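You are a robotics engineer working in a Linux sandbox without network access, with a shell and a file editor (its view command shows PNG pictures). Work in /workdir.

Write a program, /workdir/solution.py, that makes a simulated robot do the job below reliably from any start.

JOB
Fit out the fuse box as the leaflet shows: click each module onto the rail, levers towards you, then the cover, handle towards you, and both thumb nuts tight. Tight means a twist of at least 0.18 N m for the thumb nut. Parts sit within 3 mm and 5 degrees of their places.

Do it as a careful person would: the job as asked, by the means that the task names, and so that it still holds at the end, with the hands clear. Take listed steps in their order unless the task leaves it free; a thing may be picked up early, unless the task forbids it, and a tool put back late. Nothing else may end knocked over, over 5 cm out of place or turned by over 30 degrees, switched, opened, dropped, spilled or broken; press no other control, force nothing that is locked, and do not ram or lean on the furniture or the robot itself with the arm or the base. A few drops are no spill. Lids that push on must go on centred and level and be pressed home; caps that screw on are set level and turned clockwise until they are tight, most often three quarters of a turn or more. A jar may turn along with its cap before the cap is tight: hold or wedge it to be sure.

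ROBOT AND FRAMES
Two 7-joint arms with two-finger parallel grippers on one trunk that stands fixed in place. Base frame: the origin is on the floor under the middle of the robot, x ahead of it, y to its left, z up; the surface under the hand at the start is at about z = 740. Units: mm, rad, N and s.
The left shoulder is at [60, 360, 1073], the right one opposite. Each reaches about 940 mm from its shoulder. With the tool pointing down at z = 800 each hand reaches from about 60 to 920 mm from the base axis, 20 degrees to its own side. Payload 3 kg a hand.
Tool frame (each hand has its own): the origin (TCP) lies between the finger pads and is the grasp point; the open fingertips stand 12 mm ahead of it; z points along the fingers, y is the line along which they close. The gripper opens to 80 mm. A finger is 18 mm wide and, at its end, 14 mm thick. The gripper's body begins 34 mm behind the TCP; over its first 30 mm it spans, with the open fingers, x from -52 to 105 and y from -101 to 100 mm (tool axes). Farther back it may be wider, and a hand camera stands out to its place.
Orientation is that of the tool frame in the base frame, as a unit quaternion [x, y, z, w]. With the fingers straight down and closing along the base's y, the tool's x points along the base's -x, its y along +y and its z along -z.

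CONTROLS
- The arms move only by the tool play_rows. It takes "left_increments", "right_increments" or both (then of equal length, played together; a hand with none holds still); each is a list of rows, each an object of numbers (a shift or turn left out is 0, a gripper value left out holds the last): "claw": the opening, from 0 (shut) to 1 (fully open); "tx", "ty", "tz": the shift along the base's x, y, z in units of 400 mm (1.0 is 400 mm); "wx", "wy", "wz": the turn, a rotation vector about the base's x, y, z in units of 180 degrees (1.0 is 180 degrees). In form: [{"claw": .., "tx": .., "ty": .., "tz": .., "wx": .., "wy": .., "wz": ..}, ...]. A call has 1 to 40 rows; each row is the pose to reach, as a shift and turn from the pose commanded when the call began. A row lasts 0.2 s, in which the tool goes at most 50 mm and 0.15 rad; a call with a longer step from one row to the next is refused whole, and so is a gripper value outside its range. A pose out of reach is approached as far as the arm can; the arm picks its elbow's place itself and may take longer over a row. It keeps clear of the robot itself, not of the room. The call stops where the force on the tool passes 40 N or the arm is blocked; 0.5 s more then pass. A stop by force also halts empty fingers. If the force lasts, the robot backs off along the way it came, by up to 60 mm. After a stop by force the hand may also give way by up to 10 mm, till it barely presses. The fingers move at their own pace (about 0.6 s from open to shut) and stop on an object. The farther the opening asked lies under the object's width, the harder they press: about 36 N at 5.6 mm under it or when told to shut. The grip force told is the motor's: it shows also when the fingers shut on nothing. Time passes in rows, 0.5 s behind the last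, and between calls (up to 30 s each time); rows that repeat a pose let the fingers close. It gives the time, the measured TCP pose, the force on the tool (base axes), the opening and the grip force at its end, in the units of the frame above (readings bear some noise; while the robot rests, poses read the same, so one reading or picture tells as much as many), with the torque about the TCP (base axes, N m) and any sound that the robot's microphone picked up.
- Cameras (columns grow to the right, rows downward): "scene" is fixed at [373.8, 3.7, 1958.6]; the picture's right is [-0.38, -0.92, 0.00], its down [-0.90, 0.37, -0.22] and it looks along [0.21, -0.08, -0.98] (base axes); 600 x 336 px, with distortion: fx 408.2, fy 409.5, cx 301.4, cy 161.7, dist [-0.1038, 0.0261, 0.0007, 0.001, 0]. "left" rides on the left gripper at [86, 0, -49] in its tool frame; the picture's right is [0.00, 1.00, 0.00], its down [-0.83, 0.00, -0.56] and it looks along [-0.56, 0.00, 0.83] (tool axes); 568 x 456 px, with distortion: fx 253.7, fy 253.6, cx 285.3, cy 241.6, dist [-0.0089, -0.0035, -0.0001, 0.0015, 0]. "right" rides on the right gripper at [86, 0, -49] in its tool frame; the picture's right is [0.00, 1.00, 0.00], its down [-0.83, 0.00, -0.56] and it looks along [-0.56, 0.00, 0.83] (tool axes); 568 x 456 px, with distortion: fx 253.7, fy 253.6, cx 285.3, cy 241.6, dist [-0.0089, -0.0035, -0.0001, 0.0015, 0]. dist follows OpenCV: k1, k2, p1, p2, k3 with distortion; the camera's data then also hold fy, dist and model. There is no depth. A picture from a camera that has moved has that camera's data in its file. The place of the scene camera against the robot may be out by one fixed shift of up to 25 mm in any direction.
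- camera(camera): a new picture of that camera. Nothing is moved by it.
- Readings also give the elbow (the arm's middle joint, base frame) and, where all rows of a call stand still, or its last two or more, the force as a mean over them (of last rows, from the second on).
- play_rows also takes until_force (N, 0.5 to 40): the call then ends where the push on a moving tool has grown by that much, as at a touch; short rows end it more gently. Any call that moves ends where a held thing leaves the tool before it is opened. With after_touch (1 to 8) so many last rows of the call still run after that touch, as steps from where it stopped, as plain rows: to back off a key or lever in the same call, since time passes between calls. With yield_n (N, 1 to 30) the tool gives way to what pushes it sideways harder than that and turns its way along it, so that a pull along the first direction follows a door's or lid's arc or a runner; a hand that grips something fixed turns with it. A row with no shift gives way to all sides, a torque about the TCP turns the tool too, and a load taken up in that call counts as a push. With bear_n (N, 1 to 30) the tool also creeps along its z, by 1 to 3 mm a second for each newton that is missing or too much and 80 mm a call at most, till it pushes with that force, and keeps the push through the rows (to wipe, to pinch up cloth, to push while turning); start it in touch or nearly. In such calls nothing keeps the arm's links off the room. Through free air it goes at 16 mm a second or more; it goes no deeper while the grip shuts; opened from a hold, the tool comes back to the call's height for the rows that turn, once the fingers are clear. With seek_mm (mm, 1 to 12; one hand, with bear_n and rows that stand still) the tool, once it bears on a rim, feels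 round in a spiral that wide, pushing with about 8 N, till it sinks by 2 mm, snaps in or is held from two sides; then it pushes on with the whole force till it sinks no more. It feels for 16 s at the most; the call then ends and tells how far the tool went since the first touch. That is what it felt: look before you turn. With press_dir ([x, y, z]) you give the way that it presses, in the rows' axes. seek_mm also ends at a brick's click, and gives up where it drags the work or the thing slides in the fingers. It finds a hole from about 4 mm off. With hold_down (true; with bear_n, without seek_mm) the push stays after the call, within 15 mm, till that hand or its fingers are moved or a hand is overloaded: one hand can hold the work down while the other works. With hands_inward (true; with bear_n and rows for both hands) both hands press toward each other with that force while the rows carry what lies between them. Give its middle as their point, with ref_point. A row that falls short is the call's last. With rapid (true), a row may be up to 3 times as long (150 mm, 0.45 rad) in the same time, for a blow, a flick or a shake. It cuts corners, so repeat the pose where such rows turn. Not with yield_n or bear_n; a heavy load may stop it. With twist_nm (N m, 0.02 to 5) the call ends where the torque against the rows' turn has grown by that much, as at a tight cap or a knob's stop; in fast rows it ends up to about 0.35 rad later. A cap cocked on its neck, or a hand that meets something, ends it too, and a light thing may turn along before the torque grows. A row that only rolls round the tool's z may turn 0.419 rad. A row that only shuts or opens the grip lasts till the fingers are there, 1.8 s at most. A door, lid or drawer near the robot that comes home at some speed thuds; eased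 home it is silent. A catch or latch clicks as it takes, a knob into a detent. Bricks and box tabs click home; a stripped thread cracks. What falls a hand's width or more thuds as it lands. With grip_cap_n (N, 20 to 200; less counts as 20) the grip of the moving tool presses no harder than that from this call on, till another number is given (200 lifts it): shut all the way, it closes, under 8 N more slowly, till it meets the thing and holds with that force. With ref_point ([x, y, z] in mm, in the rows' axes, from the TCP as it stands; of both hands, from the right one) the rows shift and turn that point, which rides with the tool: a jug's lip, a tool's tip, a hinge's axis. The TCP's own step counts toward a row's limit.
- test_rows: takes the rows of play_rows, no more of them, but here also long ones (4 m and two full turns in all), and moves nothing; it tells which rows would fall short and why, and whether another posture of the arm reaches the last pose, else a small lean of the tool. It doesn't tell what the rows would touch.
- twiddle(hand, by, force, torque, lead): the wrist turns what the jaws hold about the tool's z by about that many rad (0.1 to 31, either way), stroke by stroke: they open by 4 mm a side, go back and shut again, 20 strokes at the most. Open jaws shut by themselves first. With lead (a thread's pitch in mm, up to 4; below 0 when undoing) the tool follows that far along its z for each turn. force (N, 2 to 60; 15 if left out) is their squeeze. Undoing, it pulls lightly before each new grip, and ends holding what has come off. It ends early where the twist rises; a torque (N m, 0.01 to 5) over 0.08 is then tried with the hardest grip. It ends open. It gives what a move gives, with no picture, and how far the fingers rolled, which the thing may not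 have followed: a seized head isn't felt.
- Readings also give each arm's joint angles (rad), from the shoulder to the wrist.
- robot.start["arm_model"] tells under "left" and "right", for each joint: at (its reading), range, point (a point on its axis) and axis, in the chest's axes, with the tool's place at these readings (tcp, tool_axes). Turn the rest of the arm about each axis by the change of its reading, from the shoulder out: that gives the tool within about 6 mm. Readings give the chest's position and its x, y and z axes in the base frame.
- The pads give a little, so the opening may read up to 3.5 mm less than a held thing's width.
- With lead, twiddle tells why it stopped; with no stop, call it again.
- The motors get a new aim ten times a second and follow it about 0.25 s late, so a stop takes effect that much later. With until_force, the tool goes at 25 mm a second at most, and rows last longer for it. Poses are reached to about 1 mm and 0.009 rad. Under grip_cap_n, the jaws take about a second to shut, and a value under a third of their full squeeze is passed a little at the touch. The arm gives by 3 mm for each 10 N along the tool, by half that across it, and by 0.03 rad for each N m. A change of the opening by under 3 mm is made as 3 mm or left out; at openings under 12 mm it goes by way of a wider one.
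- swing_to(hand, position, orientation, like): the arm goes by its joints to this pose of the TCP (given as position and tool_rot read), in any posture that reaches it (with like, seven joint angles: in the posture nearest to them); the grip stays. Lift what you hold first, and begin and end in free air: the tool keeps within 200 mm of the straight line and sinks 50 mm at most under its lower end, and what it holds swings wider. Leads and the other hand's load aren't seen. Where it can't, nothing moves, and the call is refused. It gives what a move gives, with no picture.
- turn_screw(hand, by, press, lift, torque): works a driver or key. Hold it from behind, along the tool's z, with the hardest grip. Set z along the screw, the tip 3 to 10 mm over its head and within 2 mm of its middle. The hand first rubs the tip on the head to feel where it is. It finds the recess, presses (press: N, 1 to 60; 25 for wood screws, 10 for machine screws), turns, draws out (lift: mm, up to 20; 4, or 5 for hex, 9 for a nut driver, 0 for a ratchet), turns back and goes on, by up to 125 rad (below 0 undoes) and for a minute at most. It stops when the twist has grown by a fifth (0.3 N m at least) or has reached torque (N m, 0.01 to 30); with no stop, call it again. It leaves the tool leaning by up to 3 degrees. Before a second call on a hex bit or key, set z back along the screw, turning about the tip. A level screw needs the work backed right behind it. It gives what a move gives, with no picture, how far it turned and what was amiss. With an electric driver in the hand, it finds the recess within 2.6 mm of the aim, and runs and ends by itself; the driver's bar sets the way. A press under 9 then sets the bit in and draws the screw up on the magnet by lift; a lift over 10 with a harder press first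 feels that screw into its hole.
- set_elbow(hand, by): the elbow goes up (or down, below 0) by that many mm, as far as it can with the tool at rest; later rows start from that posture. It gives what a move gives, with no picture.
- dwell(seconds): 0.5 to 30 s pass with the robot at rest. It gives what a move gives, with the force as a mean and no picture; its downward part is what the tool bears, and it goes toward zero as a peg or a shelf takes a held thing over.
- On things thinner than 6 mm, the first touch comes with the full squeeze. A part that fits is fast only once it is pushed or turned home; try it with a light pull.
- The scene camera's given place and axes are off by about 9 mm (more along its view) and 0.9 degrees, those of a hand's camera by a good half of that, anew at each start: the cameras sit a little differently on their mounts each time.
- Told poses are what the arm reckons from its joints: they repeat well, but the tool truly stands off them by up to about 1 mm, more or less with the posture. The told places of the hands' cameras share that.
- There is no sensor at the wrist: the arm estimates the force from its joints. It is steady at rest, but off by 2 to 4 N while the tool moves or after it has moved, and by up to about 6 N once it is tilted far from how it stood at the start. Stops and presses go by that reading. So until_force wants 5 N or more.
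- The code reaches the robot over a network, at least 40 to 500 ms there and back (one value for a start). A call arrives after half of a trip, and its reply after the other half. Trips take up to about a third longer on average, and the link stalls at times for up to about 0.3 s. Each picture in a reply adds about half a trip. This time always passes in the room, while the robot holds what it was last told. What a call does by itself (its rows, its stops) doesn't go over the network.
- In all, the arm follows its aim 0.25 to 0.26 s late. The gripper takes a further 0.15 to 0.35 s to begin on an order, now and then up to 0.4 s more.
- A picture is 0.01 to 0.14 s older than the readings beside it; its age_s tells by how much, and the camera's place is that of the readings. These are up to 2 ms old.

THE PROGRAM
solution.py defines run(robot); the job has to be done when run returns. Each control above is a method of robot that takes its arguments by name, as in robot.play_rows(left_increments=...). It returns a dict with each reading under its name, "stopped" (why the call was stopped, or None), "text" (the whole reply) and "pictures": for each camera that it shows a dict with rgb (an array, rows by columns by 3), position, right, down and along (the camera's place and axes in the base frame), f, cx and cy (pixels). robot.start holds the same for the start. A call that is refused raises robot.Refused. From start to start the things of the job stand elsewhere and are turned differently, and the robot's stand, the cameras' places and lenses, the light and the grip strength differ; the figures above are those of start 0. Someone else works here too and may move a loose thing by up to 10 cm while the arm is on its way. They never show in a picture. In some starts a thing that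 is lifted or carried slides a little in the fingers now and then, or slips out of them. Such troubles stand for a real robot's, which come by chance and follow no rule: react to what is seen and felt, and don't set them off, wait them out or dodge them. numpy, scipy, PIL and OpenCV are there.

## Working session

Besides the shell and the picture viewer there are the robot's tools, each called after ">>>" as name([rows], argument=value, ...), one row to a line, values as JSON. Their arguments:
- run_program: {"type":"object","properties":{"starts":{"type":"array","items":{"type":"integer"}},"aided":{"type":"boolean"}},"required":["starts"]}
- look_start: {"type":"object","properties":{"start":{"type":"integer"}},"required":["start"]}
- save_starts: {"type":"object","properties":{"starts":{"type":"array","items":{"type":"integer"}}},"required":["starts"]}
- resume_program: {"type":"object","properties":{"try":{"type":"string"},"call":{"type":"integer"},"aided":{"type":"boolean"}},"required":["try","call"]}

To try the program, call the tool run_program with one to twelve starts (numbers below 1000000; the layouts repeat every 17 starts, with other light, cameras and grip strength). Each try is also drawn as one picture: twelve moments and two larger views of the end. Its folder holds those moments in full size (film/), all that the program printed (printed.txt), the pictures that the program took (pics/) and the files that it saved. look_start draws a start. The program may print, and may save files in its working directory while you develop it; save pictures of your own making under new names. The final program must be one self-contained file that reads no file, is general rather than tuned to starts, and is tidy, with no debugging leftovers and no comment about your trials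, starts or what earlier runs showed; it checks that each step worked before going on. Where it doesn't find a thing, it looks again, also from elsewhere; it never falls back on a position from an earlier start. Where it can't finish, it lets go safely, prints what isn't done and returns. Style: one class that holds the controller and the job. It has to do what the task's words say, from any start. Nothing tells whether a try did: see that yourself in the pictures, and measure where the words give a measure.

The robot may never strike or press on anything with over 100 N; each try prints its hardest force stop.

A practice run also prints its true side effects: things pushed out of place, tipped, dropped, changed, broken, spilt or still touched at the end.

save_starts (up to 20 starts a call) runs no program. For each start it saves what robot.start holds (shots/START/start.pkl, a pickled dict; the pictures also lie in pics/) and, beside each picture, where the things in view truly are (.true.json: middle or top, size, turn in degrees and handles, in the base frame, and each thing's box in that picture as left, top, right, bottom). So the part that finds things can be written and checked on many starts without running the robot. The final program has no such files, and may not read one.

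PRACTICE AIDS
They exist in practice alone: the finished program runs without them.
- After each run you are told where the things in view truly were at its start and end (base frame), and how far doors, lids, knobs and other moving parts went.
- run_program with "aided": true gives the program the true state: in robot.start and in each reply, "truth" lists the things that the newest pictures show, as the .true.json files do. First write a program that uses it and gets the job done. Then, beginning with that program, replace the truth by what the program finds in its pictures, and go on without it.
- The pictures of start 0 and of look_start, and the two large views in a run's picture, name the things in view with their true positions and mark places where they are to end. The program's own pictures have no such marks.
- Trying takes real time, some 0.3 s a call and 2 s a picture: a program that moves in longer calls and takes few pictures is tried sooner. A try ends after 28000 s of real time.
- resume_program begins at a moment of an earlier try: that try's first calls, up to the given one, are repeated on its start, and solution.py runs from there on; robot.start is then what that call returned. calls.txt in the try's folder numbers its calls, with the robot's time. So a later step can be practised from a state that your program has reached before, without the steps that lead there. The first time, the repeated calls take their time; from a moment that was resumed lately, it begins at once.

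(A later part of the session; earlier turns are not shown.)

```bash
cd /workdir; sed -n 1,430p src/c_job.py
```

```text
    def look(self):
        picture = self.order("camera", camera=self.hand)["pictures"][self.hand]
        return self.view_of(self.hand, picture, self.readings)

    def tour(self, variation):
        """Views of the whole bench from both hands, taken up to this far from the usual stations."""
        views = []
        for hand in sorted(SIDE, key=lambda hand: hand != self.hand):
            self.use(hand)
            for x, y, z, yaw, lean in STATIONS[hand]:
                dx, dy, dz = self.random.uniform(-variation, variation, 3)
                self.travel(pose(x - abs(dx), y + dy, z - abs(dz), yaw, 180 + lean), claw=80)
                views.append(self.look())
        return views

    def note_fitted(self):
        self.where.update({name: self.where["case"] @ HOMES[name] for name in self.fitted})

    def find_case(self, views):
        """Looks for the case as it is now, with all that has been fitted in it; returns whether it is there."""
        noted = [self.where["case"]] if "case" in self.where else []
        self.where = {name: at for name, at in self.where.items() if name not in ("case", *self.fitted)}
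        MODELS["assembly"] = assembly_model(self.fitted) if self.fitted else MODELS["case"]
        if not self.search("assembly", views, noted):
            return False
        self.where["case"] = self.where.pop("assembly")
        self.note_fitted()
        return True

    def identify(self, views, levels):
        """Keeps what still lies where it was noted and searches these views for all the rest:
        first what is large or colourful, then the pockets of the holder, last what is plain."""
        if not self.find_case(views):
            return
        for name in [name for name in self.where if name not in ("case", *self.fitted)]:
            self.search(name, views, [self.where[name]], levels=())
        holder_known = "holder" in self.where
        for name in ("leaflet", "holder", "cover", "purple", "blue", "orange", "yellow", "green", "red"):
            if name not in self.where:
                self.search(name, views, levels=levels if name in HOMES else (0,))
        if not holder_known:
            self.search("holder", views)
        for heights in ((), levels):
            for name in ("red", "grey", *HOMES):
                if name not in self.where:
                    self.search(name, views, levels=heights)

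    def survey(self, needed):
        """Looks the bench over, again and from elsewhere until the needed things are found."""
        for attempt in range(3):
            views = self.tour(30 * attempt)
            first = self.bench is None
            if first:
                self.learn_bench(views)
                if not self.calibrate(views):
                    self.bench, self.mount = None, {}
                    continue
            for levels in ((0,), (6, 20, 35), (50, 68, 85)):
                self.identify(views, levels)
                if first and levels == (0,):
                    self.refine_mounts(views)
                if self.where.keys() >= set(needed):
                    self.unsure = False
                    return True
            if attempt == 0:  # one part may have been taken for another
                self.where = {name: at for name, at in self.where.items() if name in (*self.fitted, "case", "leaflet")}
        return False

    def slides(self, view):
        """Poses to which the held part may have slid and swung along the pads, as the picture's edges suggest."""
        name, held = self.load.name, inv(self.load.grip)
        ridges, last_pixel = edge_maps(view.image), np.array(view.image.shape[1::-1]) - 1
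        shifts = np.mgrid[-12:12.1:1.2, :1, -5:20:1.2].reshape(3, -1).T
        to_camera = inv(self.eye(view)) @ view.tool
        swing = 110 / norm(carry(held, MODELS[name].corners), axis=1).max()
        found = []
        for pitch in swing * np.arange(-13, 14):
            self.where[name] = view.tool @ pose(pitch=pitch) @ held
            edges = self.match_edges(view, name, 2)
            if edges:
                seen = carry(to_camera, carry(pose(pitch=pitch) @ held, edges.points) + shifts[:, None])
                u, v = np.clip(np.rint(project(view.lens, seen)), 0, last_pixel).astype(int).T
                ways = np.rint(np.arctan2(*edges.across.T[::-1]) / np.pi * len(ridges)).astype(int) % len(ridges)
                scores = (ridges[ways[:, None], v, u] - 0.4).sum(0)
                found += [(scores[i], np.r_[shifts[i], pitch / swing]) for i in np.argsort(-scores)[:12]]
        picks = []
        for _, slide in sorted(found, key=lambda each: -each[0]):
            if len(picks) < 10 and all(norm(slide - other) > 3 for other in picks):
                picks.append(slide)
        return [view.tool @ pose(*slide[:3], pitch=slide[3] * swing) @ held for slide in picks]

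    def measure_grip(self, view):
        """Finds how the held part sits in the fingers. A slide has to fit clearly better than none."""
        name, axes = self.load.name, view.tool[:3, :3]
        expected, trials = self.where[name], []
        for count, rough in enumerate([expected, expected, *self.slides(view)]):
            slack = 2 if count else 0.4
            self.where[name] = rough
            self.fit([view], {name: (rough, axes, [slack, 0.4, slack, 0.005, slack / 40, 0.005])}, (5, 3, 2))
            edges = self.match_edges(view, name, 2)
            if edges:
                score = np.sum(np.exp(-edges.miss ** 2) - 0.25) - 5 * np.log1p(misfit(name, expected, self.where[name]))
                trials.append((score, support([edges]), self.where[name]))
        score, edges, self.where[name] = max(trials, key=lambda trial: trial[0], default=(0, 0, expected))
        if DEBUG: print("    grip", name, round(edges, 2), [round(t[0]) for t in trials], offset(inv(view.tool) @ self.where[name], inv(view.tool) @ expected) * [1, 1, 1, 57, 57, 57])
        if edges < 0.35:
            self.where[name] = expected
            raise Setback(f"the {name} isn't seen in the fingers")
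        self.load.grip = inv(self.where[name]) @ view.tool

    def measure_case(self, view):
        """Finds the case, by its own edges and those of the modules on its rail, as this very view shows it."""
        expected = self.where["case"]
        prior = levelled(nudged(expected, (TABLE - expected[2, 3]) * UP)), np.eye(3), [1, 1, 0.5, 0.001, 0.001, 0.004]
        pieces = {"case": np.eye(4), **{name: HOMES[name] for name in self.fitted if name in MODULES}}
        for span in (4, 3, 2):
            matches = [m for name in pieces for m in [self.match_edges(view, name, span)] if m]
            for m in matches:
                m.name, m.points = "case", carry(pieces[m.name], m.points)
            self.adjust(matches, {"case": prior}, span / 4)
            self.note_fitted()
        if DEBUG: print("    case", round(support(matches), 2), sum(m.bold.sum() for m in matches), self.where["case"][:3, 3], round(heading(self.where["case"][:3, 0]), 2))
        if support(matches) < (0.3 if "cover" in self.fitted else 0.5):
            self.where["case"] = expected
            self.note_fitted()
            raise Setback("the case isn't where it was")

    # ------------------------------------------------------------------------- moving

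    def order(self, control, **arguments):
        """Calls one of the robot's controls and keeps its readings. A refusal counts as a stop."""
        try:
            reply = getattr(self.robot, control)(**arguments)
        except self.robot.Refused as refusal:
            reply = {**self.robot.dwell(seconds=0.5), "stopped": str(refusal)}
        self.readings = {**self.readings, **reply}
        if self.load:
            self.where[self.load.name] = self.tool() @ inv(self.load.grip)
        return self.readings

    def reading(self, name):
        return np.asarray(self.readings[f"{self.hand}_{name}"], float)

    def tool(self):
        return frame(Rotation.from_quat(self.reading("tool_rot")).as_matrix(), self.reading("position"))

    def rows(self, poses, start, claw=None):
        """The arguments that make the hand at work go from a start through these poses."""
        units = [400] * 3 + [np.pi] * 3
        rows = [dict(zip(("tx", "ty", "tz", "wx", "wy", "wz"), (offset(at, start) / units).tolist())) for at in poses]
        return {self.hand + "_increments": [row if claw is None else {**row, "claw": claw / 80} for row in rows]}

    def holding(self):
        return -5 - self.load.leeway < self.reading("grip_width") - self.load.width < 4 + self.load.leeway

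    def check_load(self):
        if self.load and not self.holding():
            raise Setback(f"the {self.load.name} has slipped out")

    def check_arrival(self, end, stopped):
        if stopped or norm(offset(self.tool(), end)[:3]) > 20:
            raise Setback(f"the {self.hand} hand didn't get through: {stopped or 'out of reach'}")

    def play(self, poses, claw=None, **options):
        """Takes the tool through these poses, one for each row. Returns why it was stopped, if it was."""
        start = self.tool()
        for first in range(0, len(poses), 40):
            stopped = self.order("play_rows", **self.rows(poses[first:first + 40], start, claw), **options)["stopped"]
            if DEBUG: trace_move(self, poses[min(first + 39, len(poses) - 1)], options)
            self.check_load()
            if stopped:
                return stopped
            start = poses[min(first + 40, len(poses)) - 1]
        return None

    def move(self, *stops, claw=None, step=45):
        """Goes through free air, straight from stop to stop."""
        stopped = self.play(course([self.tool(), *stops], min(step, 35) if self.load else step, 0.14), claw)
        self.check_arrival(stops[-1], stopped)

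    def headroom(self, tool):
        """How far the hand at this pose, and its load, stay from the things known and from the bench's clutter."""
        bodies = [(hand_model(80), tool)]
        if self.load:
            bodies.append((MODELS[self.load.name], tool @ inv(self.load.grip)))
        others = self.others(self.load and self.load.name)
        return min(min(self.room(model, at, others)[0], underside(model, at) - TABLE - 85) for model, at in bodies)

    def swing(self, end, angles, splits=3):
        """Goes by the joints to a pose with these joint angles. Goes in two legs where the robot
        declines to do it in one, and by a higher way where the direct one is close."""
        arm, line = self.arms[self.hand], np.linspace(self.reading("joint angles"), angles, 13)
        tools = linkage(arm, line)[0]
        room = np.array([self.headroom(tool) for tool in tools])
        if room.min() < min(room[0], room[-1], 20) - 5:
            by_way_of = nudged(tools[room.argmin()], 70 * UP - 40 * AHEAD)
            (there,), (strain,) = solve_arm(arm, by_way_of, line[[room.argmin()]])
            if DEBUG: print("    via", room.round(), by_way_of[:3, 3], strain)
            if splits and np.isfinite(strain):
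                self.swing(by_way_of, there, splits - 1)
                return self.swing(end, angles, splits - 1)
            if room.min() < min(room[0], room[-1], 0):
                raise Setback(f"there is no free way for the {self.hand} hand")
        stopped = self.order("swing_to", hand=self.hand, position=end[:3, 3].tolist(), like=angles.tolist(),
                             orientation=Rotation.from_matrix(end[:3, :3]).as_quat().tolist())["stopped"]
        if DEBUG: trace_move(self, end, f"swing {angles} got {self.reading('joint angles')} {stopped or ''}")
        self.check_load()
        if stopped and splits and np.abs(self.reading("joint angles") - line[0]).max() < 0.03:
            self.swing(tools[6], line[6], splits - 1)
            return self.swing(end, angles, splits - 1)
        self.check_arrival(end, stopped)

    def travel(self, *stops, claw=None):
        """Goes up, across and down to the first of these poses, in a posture that leads on to the others."""
        start, top = self.tool(), raised(stops[0])
        if raised(start)[2, 3] > start[2, 3] + 10 or claw and abs(claw - self.reading("grip_width")) > 2:
            self.play(course([start, raised(start)], 35, 0.14), claw)
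        try:
            angles, strain = joints_along(self.arms[self.hand], [top, *stops])
            if np.isfinite(strain):
                self.swing(top, angles)
            if np.isinf(strain) or len(stops) > 1 and not self.within_reach(*stops):
                raise Setback(f"the {self.hand} hand can't reach there")
            if top[2, 3] > stops[0][2, 3] + 1:
                self.move(stops[0])
        except Setback:
            if not self.load or self.holding():
                self.shunned += [(self.hand, at) for at in stops]
            raise

    def feel_to(self, *stops, step=5):
        """Goes slowly from stop to stop, or to a touch on the way; returns how far short it ends."""
        for _ in range(5):
            before = self.tool()
            stopped = self.play(course([before, *stops], step, 0.05), until_force=8)
            short, stops = norm(offset(stops[-1], self.tool())[:3]), stops[-1:]
            if not stopped or short < 1 or norm(offset(self.tool(), before)[:3]) < 1.5:
                break
        return short

    def jaws(self, opening):
        self.play([self.tool()] * 2, opening)

    def use(self, hand):
        """Makes this the hand at work, after the other one has gone aside."""
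        if self.hand not in (None, hand):
            self.park()
        self.hand = hand

    def park(self):
        self.travel(pose(400, 560 * SIDE[self.hand], 1050, pitch=180), claw=80)

    def within_reach(self, *stops):
        """Whether the arm, as it stands, can go straight along these poses."""
        text = self.robot.test_rows(**self.rows(course([self.tool(), *stops], 45, 0.14)[-40:], self.tool()))["text"]
        if DEBUG and "short" in text: print("    test_rows:", [line[:300] for line in text.split("\n") if "short" in line])
        return "fall short" not in text

    # ----------------------------------------------------------------------- planning

    def others(self, name):
        return [other for other in self.where if other != name]

    def loose(self, name):
        return [other for other in self.others(name) if other in HOMES and other not in self.fitted]

    def hinders(self, other, name):
        """Whether another part rests on this one, so that a lift would run into it, or lies where this one belongs."""
        if not {"case", other, name} <= set(self.where):
            return False
        now, *lifted = self.room(MODELS[name], self.where[name], [other], np.outer((0, 10, 30), UP))
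        at_home = self.room(MODELS[name], self.where["case"] @ HOMES[name], [other], np.outer((0, 30, 60), UP))
        return min(lifted) < min(now - 1, 0.5) or at_home.min() < 0

    def rest_places(self, name):
        """Poses in which a part could be put down on the bench: away from other things, and well within reach."""
        spots = np.mgrid[330:720:30, -520:521:40, TABLE:TABLE + 1].reshape(3, -1).T
        room = np.full(len(spots), 140.0)
        for other in self.others(name):
            local = carry(inv(self.where[other]), spots)
            outside = local - np.clip(local, *MODELS[other].bounds)
            room = np.minimum(room, norm(outside[:, np.abs(self.where[other][2, :3]) < 0.9], axis=1))
        merit = room - norm((spots[:, :2] - [500, 0]) * [1, 0.5], axis=1) / 4 - 1000 * ~self.on_bench(spots, 70)
        places = []
        for _ in range(9):
            spot = spots[merit.argmax()]
            merit[norm(spots - spot, axis=1) < 85] = -np.inf
            for rest, yaw in itertools.product(MODELS[name].rests[:5], range(0, 360, 45)):
                at = pose(yaw=yaw) @ rest
                places.append(nudged(at, spot - middle(name, at) * [1, 1, 0] - lowest(name, at) * UP))
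        return places

    def clearance(self, name, at, grasp, berth=3):
        """How much room the other things leave the hand to take or leave a part at this pose."""
        tool, others = at @ grasp.grip, self.others(name)
        top, back, _ = (at[:3, 3] - tool[:3, 3] for at in approach(tool))
        way_in = [top, back + 40 * UP, back, back / 2, 0 * back]
        return min(self.room(hand_model(grasp.opening, berth=berth), tool, others, way_in).min(),
                   self.room(hand_model(grasp.width, berth=berth), tool, others, np.outer((0, 15, 45), UP)).min())

    def awkwardness(self, hand, tools):
        """The effort of these tool poses, and more for those that are like one that didn't work out."""
        return effort(hand, tools) + sum(6 * similar(tools, at) for which, at in self.shunned if which == hand)

    def hold_costs(self, places, holds):
        """The tool pose and the cost of each hold (columns) at each place of a part (rows), on a bare bench."""
        hands = np.array([hand for hand, _ in holds])
        openings = np.array([grasp.opening for _, grasp in holds])
        tools = places[:, None] @ np.array([grasp.grip for _, grasp in holds])
        cost = np.tile([grasp.toll + 0.1 * (hand != self.hand) for hand, grasp in holds], (len(places), 1))
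        for hand in SIDE:
            cost[:, hands == hand] += self.awkwardness(hand, tools[:, hands == hand])
        for opening in set(openings):
            same = openings == opening
            cost[:, same] += tightness(underside(hand_model(opening, berth=3), tools[:, same]) - TABLE)
        return tools, cost

    def route(self, name, direct):
        """Plans how a part gets home, if need be by way of the bench and the other hand. Returns the
        first leg: the hand, its grasp and the pose to take the part to. None if there is no way."""
        if self.load and self.on_stud(name):
            return Record(hand=self.hand, grasp=self.load, place=self.where[name], turn=np.eye(4))
        homes = [self.where["case"] @ HOMES[name] @ turn for turn in ALIKE[name]]
        places = np.array([self.where[name], *homes, *self.rest_places(name)])
        is_home = (np.arange(len(places)) > 0) & (np.arange(len(places)) <= len(homes))
        holds = [(self.hand, self.load)] if self.load else []
        holds += itertools.product(SIDE, grasps_of(name))
        hands = np.array([hand for hand, _ in holds])
        tools, cost = self.hold_costs(places, holds)
        cost += norm(places[:, :2, 3] - homes[0][:2, 3], axis=1)[:, None] / 2000
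        cost[is_home] += np.where([grasp.final for _, grasp in holds], (lean_of(tools[is_home]) / 10) ** 2, np.inf)
        weighed, tested = set(), set()
        if self.on_stud(name):
            cost[0] += np.where([grasp.final for _, grasp in holds], 0, np.inf)
        if self.load:
            cost[0], cost[0, 0] = np.inf, 0
            weighed, tested = {(0, 0)}, {(0, 0)}
        for _ in range(3000):
            chain = cheapest_chain(cost, is_home, direct)
            if chain is None or len(tested) > 100:
                break
            fresh = set(chain) - weighed
            for place, hold in fresh:
                if place > len(homes) and self.room(MODELS[name], places[place], self.others(name))[0] < 15:
                    cost[place] = np.inf
                cost[place, hold] += tightness(self.clearance(name, places[place], holds[hold][1]))
            weighed |= fresh
            if fresh:
                continue
            untested = set(chain) - tested
            for place, hold in untested:
                strain = joints_along(self.arms[hands[hold]], approach(tools[place, hold]))[1]
                cost[similar(tools, tools[place, hold]) & (hands == hands[hold])] += min(max(strain - 0.5, 0), 3)
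                cost[place, hold] += 0 if np.isfinite(strain) else np.inf
            tested |= untested
            if not untested:
                if DEBUG: trace_plan(self, name, chain, places, holds, tools, cost, (len(weighed), len(tested)))
                place, hold = chain[1]
                return Record(hand=holds[hold][0], grasp=holds[hold][1], place=places[place],
                              turn=ALIKE[name][place - 1] if is_home[place] else None)
        return None

    def shortfalls(self, name, grasp):
        """By how much a grasp lacks room among the other things, room round the part itself, and bite."""
        at, hand = self.where[name], hand_model(grasp.opening, berth=1)
        room = min(self.clearance(name, at, grasp, berth=1), underside(hand, at @ grasp.grip) - TABLE)
        play = gap(hand, grasp.grip, MODELS[name], np.eye(4), np.outer((0, -15, -30), grasp.grip[:3, 2])).min()
        return np.maximum([2.5 - room, 3 - play, (7 - bite(name, grasp)) / 1.6], 0)

    def tight_hold(self, name):
        """For a part that is hemmed in: a hand, a grasp that has room by being shallow and askew, and its cost."""
        def cost(change, hand, grasp):
            grasp = varied(grasp, change)
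            toll = self.awkwardness(hand, self.where[name] @ grasp.grip) + (change[3] / 15) ** 2 + (change[5] / 20) ** 2
            return min(toll, 1e4) + np.sum(self.shortfalls(name, grasp) ** 2)

        start = np.r_[0, 0, -3, 0, 0, 0, 0]
        options = {"initial_simplex": start + np.vstack([np.zeros(7), np.diag([4, 2, 3, 10, 10, 10, -4])]), "maxfev": 250}
        holds = [(hand, grasp) for hand in SIDE for grasp in grasps_of(name)
                 if np.isfinite(effort(hand, self.where[name] @ grasp.grip)) and not self.on_stud(name)]
        best, tried = Record(hand=None, grasp=None, cost=np.inf), []
        for hand, usual in sorted(holds, key=lambda hold: cost(start, *hold)):
            if best.cost < 3 or len(tried) == 14:
                break
            if any(hand == which and similar(usual.grip, grip) for which, grip in tried):
                continue
            tried.append((hand, usual.grip))
            found = minimize(cost, start, (hand, usual), "Nelder-Mead", options=options)
            grasp = varied(usual, found.x)
            if (found.fun < best.cost and self.shortfalls(name, grasp).max() < 2.2 and np.abs(found.x[[3, 5]]).max() < 28
                    and np.isfinite(joints_along(self.arms[hand], approach(self.where[name] @ grasp.grip))[1])):
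                best = Record(hand=hand, grasp=grasp, cost=found.fun)
        return best

    def presses(self, name):
        """Hands and tool poses with which the fingertips can press on a part that lies flat, the easiest first.
        They lean by less than 45 degrees, since beyond that their bare backs would bear and slip."""
        at, fingers = self.where[name], hand_model(12, berth=1)
        tools = [(toll, pose(*carry(at, spot), yaw, 180 + lean) @ pose(9 * np.sign(lean), 0, -12))
                 for spot, facing, toll in SPOTS[name] if at[2, :3] @ facing > 0.85
                 for yaw in range(0, 360, 15) for lean in range(-42, 43, 14)]
        ways = [(toll + self.awkwardness(hand, tool), hand, tool) for hand in SIDE for toll, tool in tools]
        ways.sort(key=lambda way: way[0])
        return ((hand, tool) for cost, hand, tool in ways if np.isfinite(cost) and underside(fingers, tool) > TABLE + 3
                and self.room(fingers, tool, self.others(name), np.outer((0, 30, 80, 160), UP)).min() > 2)

    def best_to_take(self, name, places, tolls):
        """Which of these places, each with its toll, is the easiest to take a part from."""
        holds = list(itertools.product(SIDE, grasps_of(name)))
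        cost = self.hold_costs(places, holds)[1] + tolls[:, None]
        best, least = None, np.inf
        for place, hold in zip(*np.unravel_index(np.argsort(cost, None)[:8000], cost.shape)):
            if cost[place, hold] >= least:
                break
            total = cost[place, hold] + max(8.5 - self.clearance(name, places[place], holds[hold][1]), 0) ** 2
            if total < least:
                best, least = place, total
        return best

    def drags(self, name):
        """Plans a path on which a part slides to where it can be taken. Returns ways to begin it, the
        longest first: the hand, its pose with the fingertips on the part, and the shifts to go through."""
        at, others, presses = self.where[name], self.others(name), list(itertools.islice(self.presses(name), 60))
        if not presses:
            return []
        flat = nudged(levelled(at), middle(name, at) - middle(name, levelled(at)))
        flat = nudged(flat, (lowest(name, flat) - lowest(name, at)) * UP)  # it rides up onto what it leans on
        cells = 20.0 * np.mgrid[-13:14, -13:14, :1].reshape(3, -1).T
        gaps = np.array([self.room(MODELS[name], flat, [other], cells) for other in others])
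```

```bash
cd /workdir; sed -n 431,860p src/c_job.py
```

```text
        berths = [[-1.5 if other in ("case", *self.fitted) else 3] for other in others]  # it may graze what is firm
        free = (gaps > np.minimum(gaps[:, [len(cells) // 2]], berths) - 0.5).all(0)
        free &= self.on_bench(middle(name, at) + cells, 50)
        free[len(cells) // 2] = True
        cells, room = cells[free], gaps.min(0)[free].clip(0)
        start = norm(cells, axis=1).argmin()
        serves = np.array([np.isfinite(effort(hand, shifted(tool, cells)))
                           & (self.room(hand_model(12, berth=1), tool, others, cells) > 2) for hand, tool in presses])
        steps = norm(cells[:, None] - cells, axis=2)
        lengths, before = dijkstra(steps * (steps < 30) * (1 + 5 / (room + 2)) * np.where(serves.any(0), 1, 5),
                                   indices=start, return_predecessors=True)
        path = [self.best_to_take(name, shifted(flat, cells), np.where(lengths > 0, lengths / 60, np.inf))]
        if path[0] is None:
            return []
        while before[path[0]] != start:
            path.insert(0, before[path[0]])
        ways = [(*press, cells[path[:np.cumprod(serve[path]).sum()]]) for press, serve in zip(presses, serves)]
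        return sorted((way for way in ways if len(way[2])), key=lambda way: -len(way[2]))

    # ----------------------------------------------------------------------- handling

    def lies_as_noted(self, name):
        """Looks at a part from where the hand is and notes its pose anew; returns whether that is about the same."""
        noted = self.where[name]
        if not self.search(name, [self.look()], [noted], middle(name, noted), {0, round(lowest(name, noted) - TABLE)}):
            raise Setback(f"the {name} isn't where it was")
        turns = ALIKE["blank" if name in MODULES and slant(noted[:3, 2]) > 45 else name]  # a lever may be out of sight
        self.where[name] = min((self.where[name] @ turn for turn in turns), key=lambda at: misfit(name, noted, at))
        moved = misfit(name, noted, self.where[name])
        self.unsure |= moved > 25
        return moved < 8

    def pick(self, name, grasp):
        """Closes in on a part, looking twice, grips it and, unless it is on a stud, lifts it.
        Leaves it alone if it doesn't lie as planned."""
        def aim():  # a tight grasp keeps the turn with which it has room
            at = self.where[name] @ grasp.grip
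            return frame(planned[:3, :3], at[:3, 3]) if grasp.leeway else at

        planned = self.where[name] @ grasp.grip
        self.travel(*approach(planned), claw=grasp.opening)
        self.shunned.append((self.hand, planned))  # until the part is in the fingers
        if not self.lies_as_noted(name):
            return
        self.move(aim() @ pose(z=-45), step=30)
        if not self.lies_as_noted(name):
            return
        at = aim()
        if self.feel_to(at @ pose(z=-35), at) > 3:
            raise Setback(f"something is in the way of the {name}")
        self.jaws(0)
        x, _, z, _, pitch, _ = offset(inv(at) @ self.tool(), np.eye(4))
        self.load = Record(**{**vars(grasp), "name": name, "grip": grasp.grip @ pose(x, 0, z, pitch=np.degrees(pitch))})
        if not self.holding():
            self.let_go()
            raise Setback(f"the fingers have missed the {name}")
        self.shunned.pop()
        if not self.on_stud(name):
            self.play(course([self.tool(), nudged(self.tool(), 30 * UP)], 8, 0.1))
            self.move(raised(self.tool()))

    def ease(self):
        """Takes back the downward push that the arm keeps up after it has borne on something."""
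        self.play([nudged(self.tool(), 0.5 * max(self.reading("force")[2] - 1.5, 0) * UP)] * 2)

    def holds_fast(self):
        """Whether the held part is at its home, or nearly, and withstands a light pull there."""
        if self.astray(self.load.name) > 9:
            return False
        self.ease()
        self.play([nudged(self.tool(), height * UP) for height in (2, 4, 6, 6)])
        fast = self.reading("force")[2] < -8
        if fast:
            self.play([nudged(self.tool(), -height * UP) for height in (3, 5, 5)])
        return fast

    def let_go(self):
        """Opens the fingers and draws them back."""
        opening, self.load = self.load.opening, None
        self.jaws(opening)
        self.move(nudged(self.tool() @ pose(z=-45), 8 * UP), step=15)

    def set_down(self, place):
        """Stands the held part on the bench, unless it turns out to sit otherwise in the fingers."""
        name, planned = self.load.name, place @ self.load.grip
        self.travel(nudged(planned, 40 * UP), planned)
        self.measure_grip(self.look())
        at, fingers = place @ self.load.grip, hand_model(self.load.opening, berth=3)
        if misfit(name, place, planned @ inv(self.load.grip)) > 6 and underside(fingers, at) < TABLE:
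            return
        self.feel_to(nudged(at, 25 * UP), nudged(at, -12 * UP), step=2.5)
        if self.tool()[2, 3] > at[2, 3] + 6:
            self.shunned.append((self.hand, at))
            raise Setback(f"something is in the way where the {name} was to stand")
        self.let_go()
        self.where[name] = place

    def lay_down(self):
        """Lowers what the hand holds, just as it hangs, onto a free spot of the bench."""
        def cost(at):
            tight = tightness(self.clearance(name, at, self.load))
            return min(self.awkwardness(self.hand, at @ self.load.grip), 100) + min(tight, 50)

        if not self.load:
            return
        name, hanging = self.load.name, self.where[self.load.name]
        shifts = np.array([middle(name, at) - middle(name, hanging) for at in self.rest_places(name)[::8]])
        shifts[:, 2] = TABLE - lowest(name, hanging)
        self.travel(raised(min(shifted(hanging, shifts), key=cost) @ self.load.grip))
        self.feel_to(nudged(self.tool(), (TABLE - self.tool()[2, 3]) * UP))
        self.let_go()
        self.unsure = True

    def drag(self, name):
        """Slides a part under the fingertips towards where it can be taken. Returns whether there was a way to try."""
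        for hand, tool, shifts in self.drags(name)[:12]:
            stops = [raised(tool), tool, *shifted(tool, shifts)]
            if np.isinf(joints_along(self.arms[hand], stops)[1]):
                continue
            self.use(hand)
            if DEBUG: print("  drag", name, hand, tool[:3, 3], "lean", lean_of(tool), posture(hand, tool), shifts[:, :2].tolist())
            held = inv(self.where[name]) @ tool
            self.travel(*stops, claw=12)
            if self.lies_as_noted(name):
                tool = self.where[name] @ held
                self.move(nudged(tool, 20 * UP), step=30)
                self.feel_to(nudged(tool, -6 * UP), step=2.5)
                path = course(shifted(self.tool(), [0 * UP, *shifts]), 8, 0.1)
                self.play([self.tool()] * 3 + path, bear_n=8, press_dir=[0, 0, -1])
                self.move(nudged(self.tool(), 25 * UP), step=8)
                self.move(raised(self.tool()), claw=80)
                self.where[name] = nudged(self.where[name], shifts[-1])
                if not self.lies_as_noted(name):
                    self.shunned.append((hand, tool))
            return True
        return False

    def work_free(self, name, bold):
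        """For a part that no usual grasp takes: lifts it out by a tight one, or slides it if that grasp
        is poor, unless told to be bold. Returns whether there was a way to try."""
        hold = self.tight_hold(name)
        if DEBUG: print("  tight", name, hold.hand, round(hold.cost, 1), hold.grasp and (hold.grasp.width, hold.grasp.opening, hold.grasp.grip[:3, 3], self.shortfalls(name, hold.grasp), lean_of(self.where[name] @ hold.grasp.grip)))
        if (not hold.grasp or hold.cost > 6 and not bold) and self.drag(name):
            return True
        if hold.grasp:
            self.use(hold.hand)
            self.pick(name, hold.grasp)
            self.lay_down()
        return bool(hold.grasp)

    # ------------------------------------------------------------------------ fitting

    def aim(self, turn, shift):
        """The tool pose at which the held part stands that far, in the case's axes, from its home."""
        return self.where["case"] @ pose(*shift) @ HOMES[self.load.name] @ turn @ self.load.grip

    def line_up(self, turn, shift):
        """Brings the held part to that offset from its home, measuring it and the case in one picture."""
        for _ in range(3):
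            self.move(self.aim(turn, shift), step=15)
            view = self.look()
            self.measure_grip(view)
            self.measure_case(view)
            if misfit(self.load.name, self.where[self.load.name], self.aim(turn, shift) @ inv(self.load.grip)) < 4:
                return

    def has_slid(self):
        """Whether a new picture fails to show the held part where it was last measured."""
        edges = self.match_edges(self.look(), self.load.name, 2)
        if DEBUG: print("    still", edges and round(support([edges]), 2))
        return edges is None or support([edges]) < 0.42

    def press_home(self, seat):
        """Presses the held module down in small steps, holding the hand over its seat. Returns whether it clicked."""
        strain = np.zeros(6)
        for _ in range(18):
            depth = self.tool()[2, 3] - seat[2, 3]
            target = nudged(seat, (depth - 3) * UP)
            stopped = self.play([target] * 2)
            clicked = "snap" in self.readings["text"]
            if stopped:
                return clicked
            strain += offset(target, self.tool())
            if clicked or depth > 5 and self.reading("force")[2] > 26:
                break
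        if DEBUG: print("    pressed", round(self.tool()[2, 3] - seat[2, 3], 2), clicked)
        strain *= np.clip((self.reading("force")[2] + 1) / max(1.6 * -strain[2], 1), 0, 1)  # never so far as to pull
        self.play([nudged(self.tool(), -strain[:3], -strain[3:])] * 2)
        return clicked

    def neighbours(self, name):
        """The sides of a module's place along the rail, 1 or -1, on which a fitted module adjoins."""
        y, thickness, _ = MODULES[name]
        return [np.sign(their_y - y) for their_y, their_thickness, _ in map(MODULES.get, self.fitted)
                if abs(their_y - y) < (thickness + their_thickness) / 2 + 2]

    def click_in(self, name, turn):
        """Brings the held module down beside its neighbour, closes up to it and clicks it onto the rail."""
        aside = -2.5 * sum(self.neighbours(name))
        self.travel(self.aim(turn, (0, aside, 90)), self.aim(turn, (0, 0, 0)))
        for attempt, forward in enumerate((0, 0, -0.8, 0.8)):
            self.line_up(turn, (0, aside, 90))
            free = self.feel_to(self.aim(turn, (0, aside, 82)), self.aim(turn, (0, aside, 14))) < 4
            if free and (attempt > 1 or not self.has_slid()):
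                self.move(self.aim(turn, (forward, 0, 12)), self.aim(turn, (forward, 0, 8)), step=3)
                if self.press_home(self.aim(turn, (forward, 0, 0))):
                    return
            self.move(nudged(self.tool(), 12 * UP), step=4)
        raise Setback(f"the {name} doesn't click in")

    def put_on(self, turn):
        """Lowers the held cover over the modules and the studs."""
        self.travel(self.aim(turn, (0, 0, 70)), self.aim(turn, (0, 0, 0)))
        for attempt in range(4):
            self.line_up(turn, (0, 0, 45))
            seat = self.aim(turn, (0, 0, 0))
            if self.feel_to(nudged(seat, 38 * UP), nudged(seat, -3 * UP), step=2.5) > 5:
                self.play([self.tool()] * 10, bear_n=10, **({"seek_mm": 3} if attempt else {"yield_n": 2}))
            if DEBUG: print("    cover depth", round(self.tool()[2, 3] - seat[2, 3], 2))
            if self.tool()[2, 3] - seat[2, 3] < 2:
                return self.ease()
            self.move(nudged(self.tool(), 20 * UP), step=5)
        raise Setback("the cover doesn't go on")

    def twiddle(self, turn, torque):
        """Turns the nut between the fingers by that many rad; returns why that ended early, if it did."""
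        pitch = 1 if turn > 0 else -1
        stopped = self.order("twiddle", hand=self.hand, by=turn, force=15, torque=torque, lead=pitch)["stopped"]
        if DEBUG: trace_move(self, self.tool(), "twiddle")
        if self.reading("grip_width") < self.load.width / 2:
            raise Setback(f"the {self.load.name} is no longer between the fingers")
        return stopped or ""

    def on_stud(self, name):
        """Whether this is a nut that stands on its stud."""
        x, y, z = (inv(self.where["case"] @ HOMES[name]) @ self.where[name])[:3, 3]
        return name in NUTS and np.hypot(x, y) < 4 and -4 < z < 9

    def unscrew(self):
        """Undoes the nut between the fingers until it comes off its stud."""
        for _ in range(9):
            if self.twiddle(-7, 2 * NUT_TORQUE) and self.holding():
                return
        raise Setback(f"the {self.load.name} doesn't come off its stud")

    def run_down(self):
        """Turns the nut, with the hand upright over it and clear of the cover, until it is tight twice running.
        One that is tight long before it can be down has jammed, and is taken off again."""
        name = self.load.name
        (x, y, height), seat = self.where[name][:3, 3], (self.where["case"] @ HOMES[name])[2, 3]
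        tight = False
        for turns in range(14):
            start = self.tool()
            centred = frame(levelled(start)[:3, :3], [x, y, seat + 18.5])
            poses = [start, *course([start, centred], 10, 0.1), centred]
            self.order("play_rows", **self.rows(poses, start, self.load.opening))
            was_tight, tight = tight, "torque asked for" in self.twiddle(7, NUT_TORQUE)
            if tight and turns < height - seat - 4:
                self.unscrew()
                raise Setback(f"the {name} had jammed")
            if tight and was_tight:
                return
        raise Setback(f"the {name} doesn't get tight")

    def start_thread(self, name, turn):
        """Sets the held nut on its stud, feeling round for it if need be, and gives it a first small turn."""
        self.travel(self.aim(turn, (0, 0, 45)), self.aim(turn, (0, 0, 0)))
        for _ in range(4):
            self.line_up(turn, (0, 0, 22))
            seat = self.aim(turn, (0, 0, 0))
            self.feel_to(nudged(seat, 16 * UP), nudged(seat, 3 * UP), step=2)
            self.play([self.tool()] * 6, bear_n=6)
            if DEBUG: print("    nut depth", offset(self.tool(), seat)[:3])
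            if self.tool()[2, 3] - seat[2, 3] > 7.3:
                self.play([self.tool()] * 6, bear_n=10, seek_mm=4)
            x, y, height = offset(self.tool(), seat)[:3]
            if DEBUG: print("    nut depth", offset(self.tool(), seat)[:3])
            if np.hypot(x, y) < 6 and 4 < height < 8 or self.holds_fast():
                self.play([self.where[name] @ pose(yaw=-yaw) @ self.load.grip for yaw in range(0, 37, 6)], bear_n=6)
                return self.ease()
            self.move(nudged(self.tool(), 12 * UP), step=4)
        raise Setback(f"the {name} doesn't go onto its stud")

    def install(self, name, turn):
        """Fits the held part in the way of its kind."""
        if name in MODULES:
            self.click_in(name, turn)
        elif name == "cover":
            self.put_on(turn)
        else:
            if not self.on_stud(name):
                self.start_thread(name, turn)
            self.run_down()

    def astray(self, name):
        """How far the middle of a part is from where it belongs."""
        return norm(middle(name, self.where[name]) - middle(name, self.where["case"] @ HOMES[name]))

    def inspect(self, name):
        """Lets go of the part just fitted and checks in a picture that it sits in its place."""
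        self.let_go()
        view = self.look()
        self.measure_case(view)
        self.where[name] = home = self.where["case"] @ HOMES[name]
        matches = self.fit([view], {name: (home, np.eye(3), [1, 1, 0.5, 0.01, 0.01, 0.01])}, (6, 4, 3, 2))
        if DEBUG: print("    seated", name, matches and np.mean(matches[0].miss < matches[0].allowed).round(2), offset(self.where[name], home) * [1, 1, 1, 57, 57, 57])
        least = 0.45 if name == "blank" else 0.68  # white on white shows few edges
        if not matches or np.mean(matches[0].miss < matches[0].allowed) < least or self.astray(name) > 2.3:
            raise Setback(f"the {name} isn't seen in its place")

    # ------------------------------------------------------------------------ the job

    def report(self, news):
        print(f"[{self.readings['time_s']:.0f} s] {news}.")

    def back_off(self):
        """After a setback: gets the hand up into free air, with its load if it still has one and that is free."""
        for _ in range(3):
            try:
                if self.load and not self.holding():
                    self.load = None
                if self.load and self.holds_fast():
                    self.let_go()
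                back = self.tool() if self.load else self.tool() @ pose(z=-40)
                return self.move(back, raised(back), step=15)
            except Setback as trouble:
                self.report(f"Setback: {trouble}")

    def bring(self, name, only_aside=False):
        """Takes a part home, leg by leg, or only out of the way. Returns whether that is done."""
        direct, setbacks, rescues = not only_aside, 0, 0
        installed = False  # a picture shows that a nut is in its place, but not that it is tight
        for _ in range(30):
            if setbacks > 7 or self.readings["time_s"] > TIME_LIMIT:
                break
            try:
                known = not self.unsure and {"case", name} <= set(self.where)
                if not (known or self.load or self.survey(["case", name])):
                    return False
                if not self.load and self.astray(name) < 2.6 and (installed or name not in NUTS):
                    self.fitted.append(name)
                    self.note_fitted()
                    return True
                leg, installed = self.route(name, direct), False
                if leg is None and self.load:
                    self.lay_down()
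                elif leg is None:
                    rescues += 1
                    if rescues > 8 or not self.work_free(name, bold=rescues % 3 == 0):
                        return False
                elif not self.load:
                    self.use(leg.hand)
                    self.pick(name, leg.grasp)
                elif leg.turn is not None:
                    self.install(name, leg.turn)
                    installed = True
                    self.inspect(name)
                else:
                    self.set_down(leg.place)
                    if only_aside and not self.load:
                        return True
                    direct = direct or not self.load
            except Setback as trouble:
                self.report(f"Setback: {trouble}")
                self.back_off()
                self.unsure, setbacks, direct = True, setbacks + 1, not (self.load or only_aside)
        return False

    def fit_part(self, name):
        """Clears away what hinders a part and brings it home; where there is no way, also what lies close by."""
        for other in self.loose(name):
            if self.hinders(other, name) and not self.bring(other, only_aside=True):
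                return False
        cleared = set()
        while not self.bring(name):
            self.unsure = True
            if self.load or name not in self.where:
                return False
            gaps = {other: self.room(MODELS[name], self.where[name], [other])[0]
                    for other in self.loose(name) if other not in cleared}
            if min(gaps.values(), default=np.inf) > 80:
                return False
            nearest = min(gaps, key=gaps.get)
            cleared.add(nearest)
            if not self.bring(nearest, only_aside=True) and self.load:
                return False
        return True

    def fit_all(self, names):
        """Fits these parts, and returns whether all are in. One that fails twice waits till the others are done.
        The row of modules only grows at its ends, since a module that is pushed in between two others may wedge."""
        for name, _ in itertools.product([*names, *names], range(2)):
            if name in self.fitted or self.load or name in MODULES and self.fitted and not self.neighbours(name):
                continue
            if DEBUG: print("==", name, self.readings["time_s"])
            if self.fit_part(name):
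                self.report(f"Fitted: {name}")
            self.persist(self.lay_down)
        return set(names) <= set(self.fitted)

    def persist(self, step):
        """Takes a step again after a setback, three times at the most."""
        for _ in range(3):
            try:
                return step()
            except Setback as trouble:
                self.report(f"Setback: {trouble}")
                self.back_off()

    def begin(self):
        """Gets the hands out of each other's way and looks for all the parts."""
        for hand in SIDE:
            self.use(hand)
        self.survey(["case", *HOMES])

    def run(self):
        self.persist(self.begin)
        for stage in (MODULES, ["cover"], NUTS):
            if not self.fit_all(stage):
                break
        self.persist(self.park)
        missing = [name for name in HOMES if name not in self.fitted]
        self.report(f"Not fitted: {', '.join(missing)}" if missing else "The fuse box is fitted out")


def run(robot):
    FuseBoxJob(robot).run()
```

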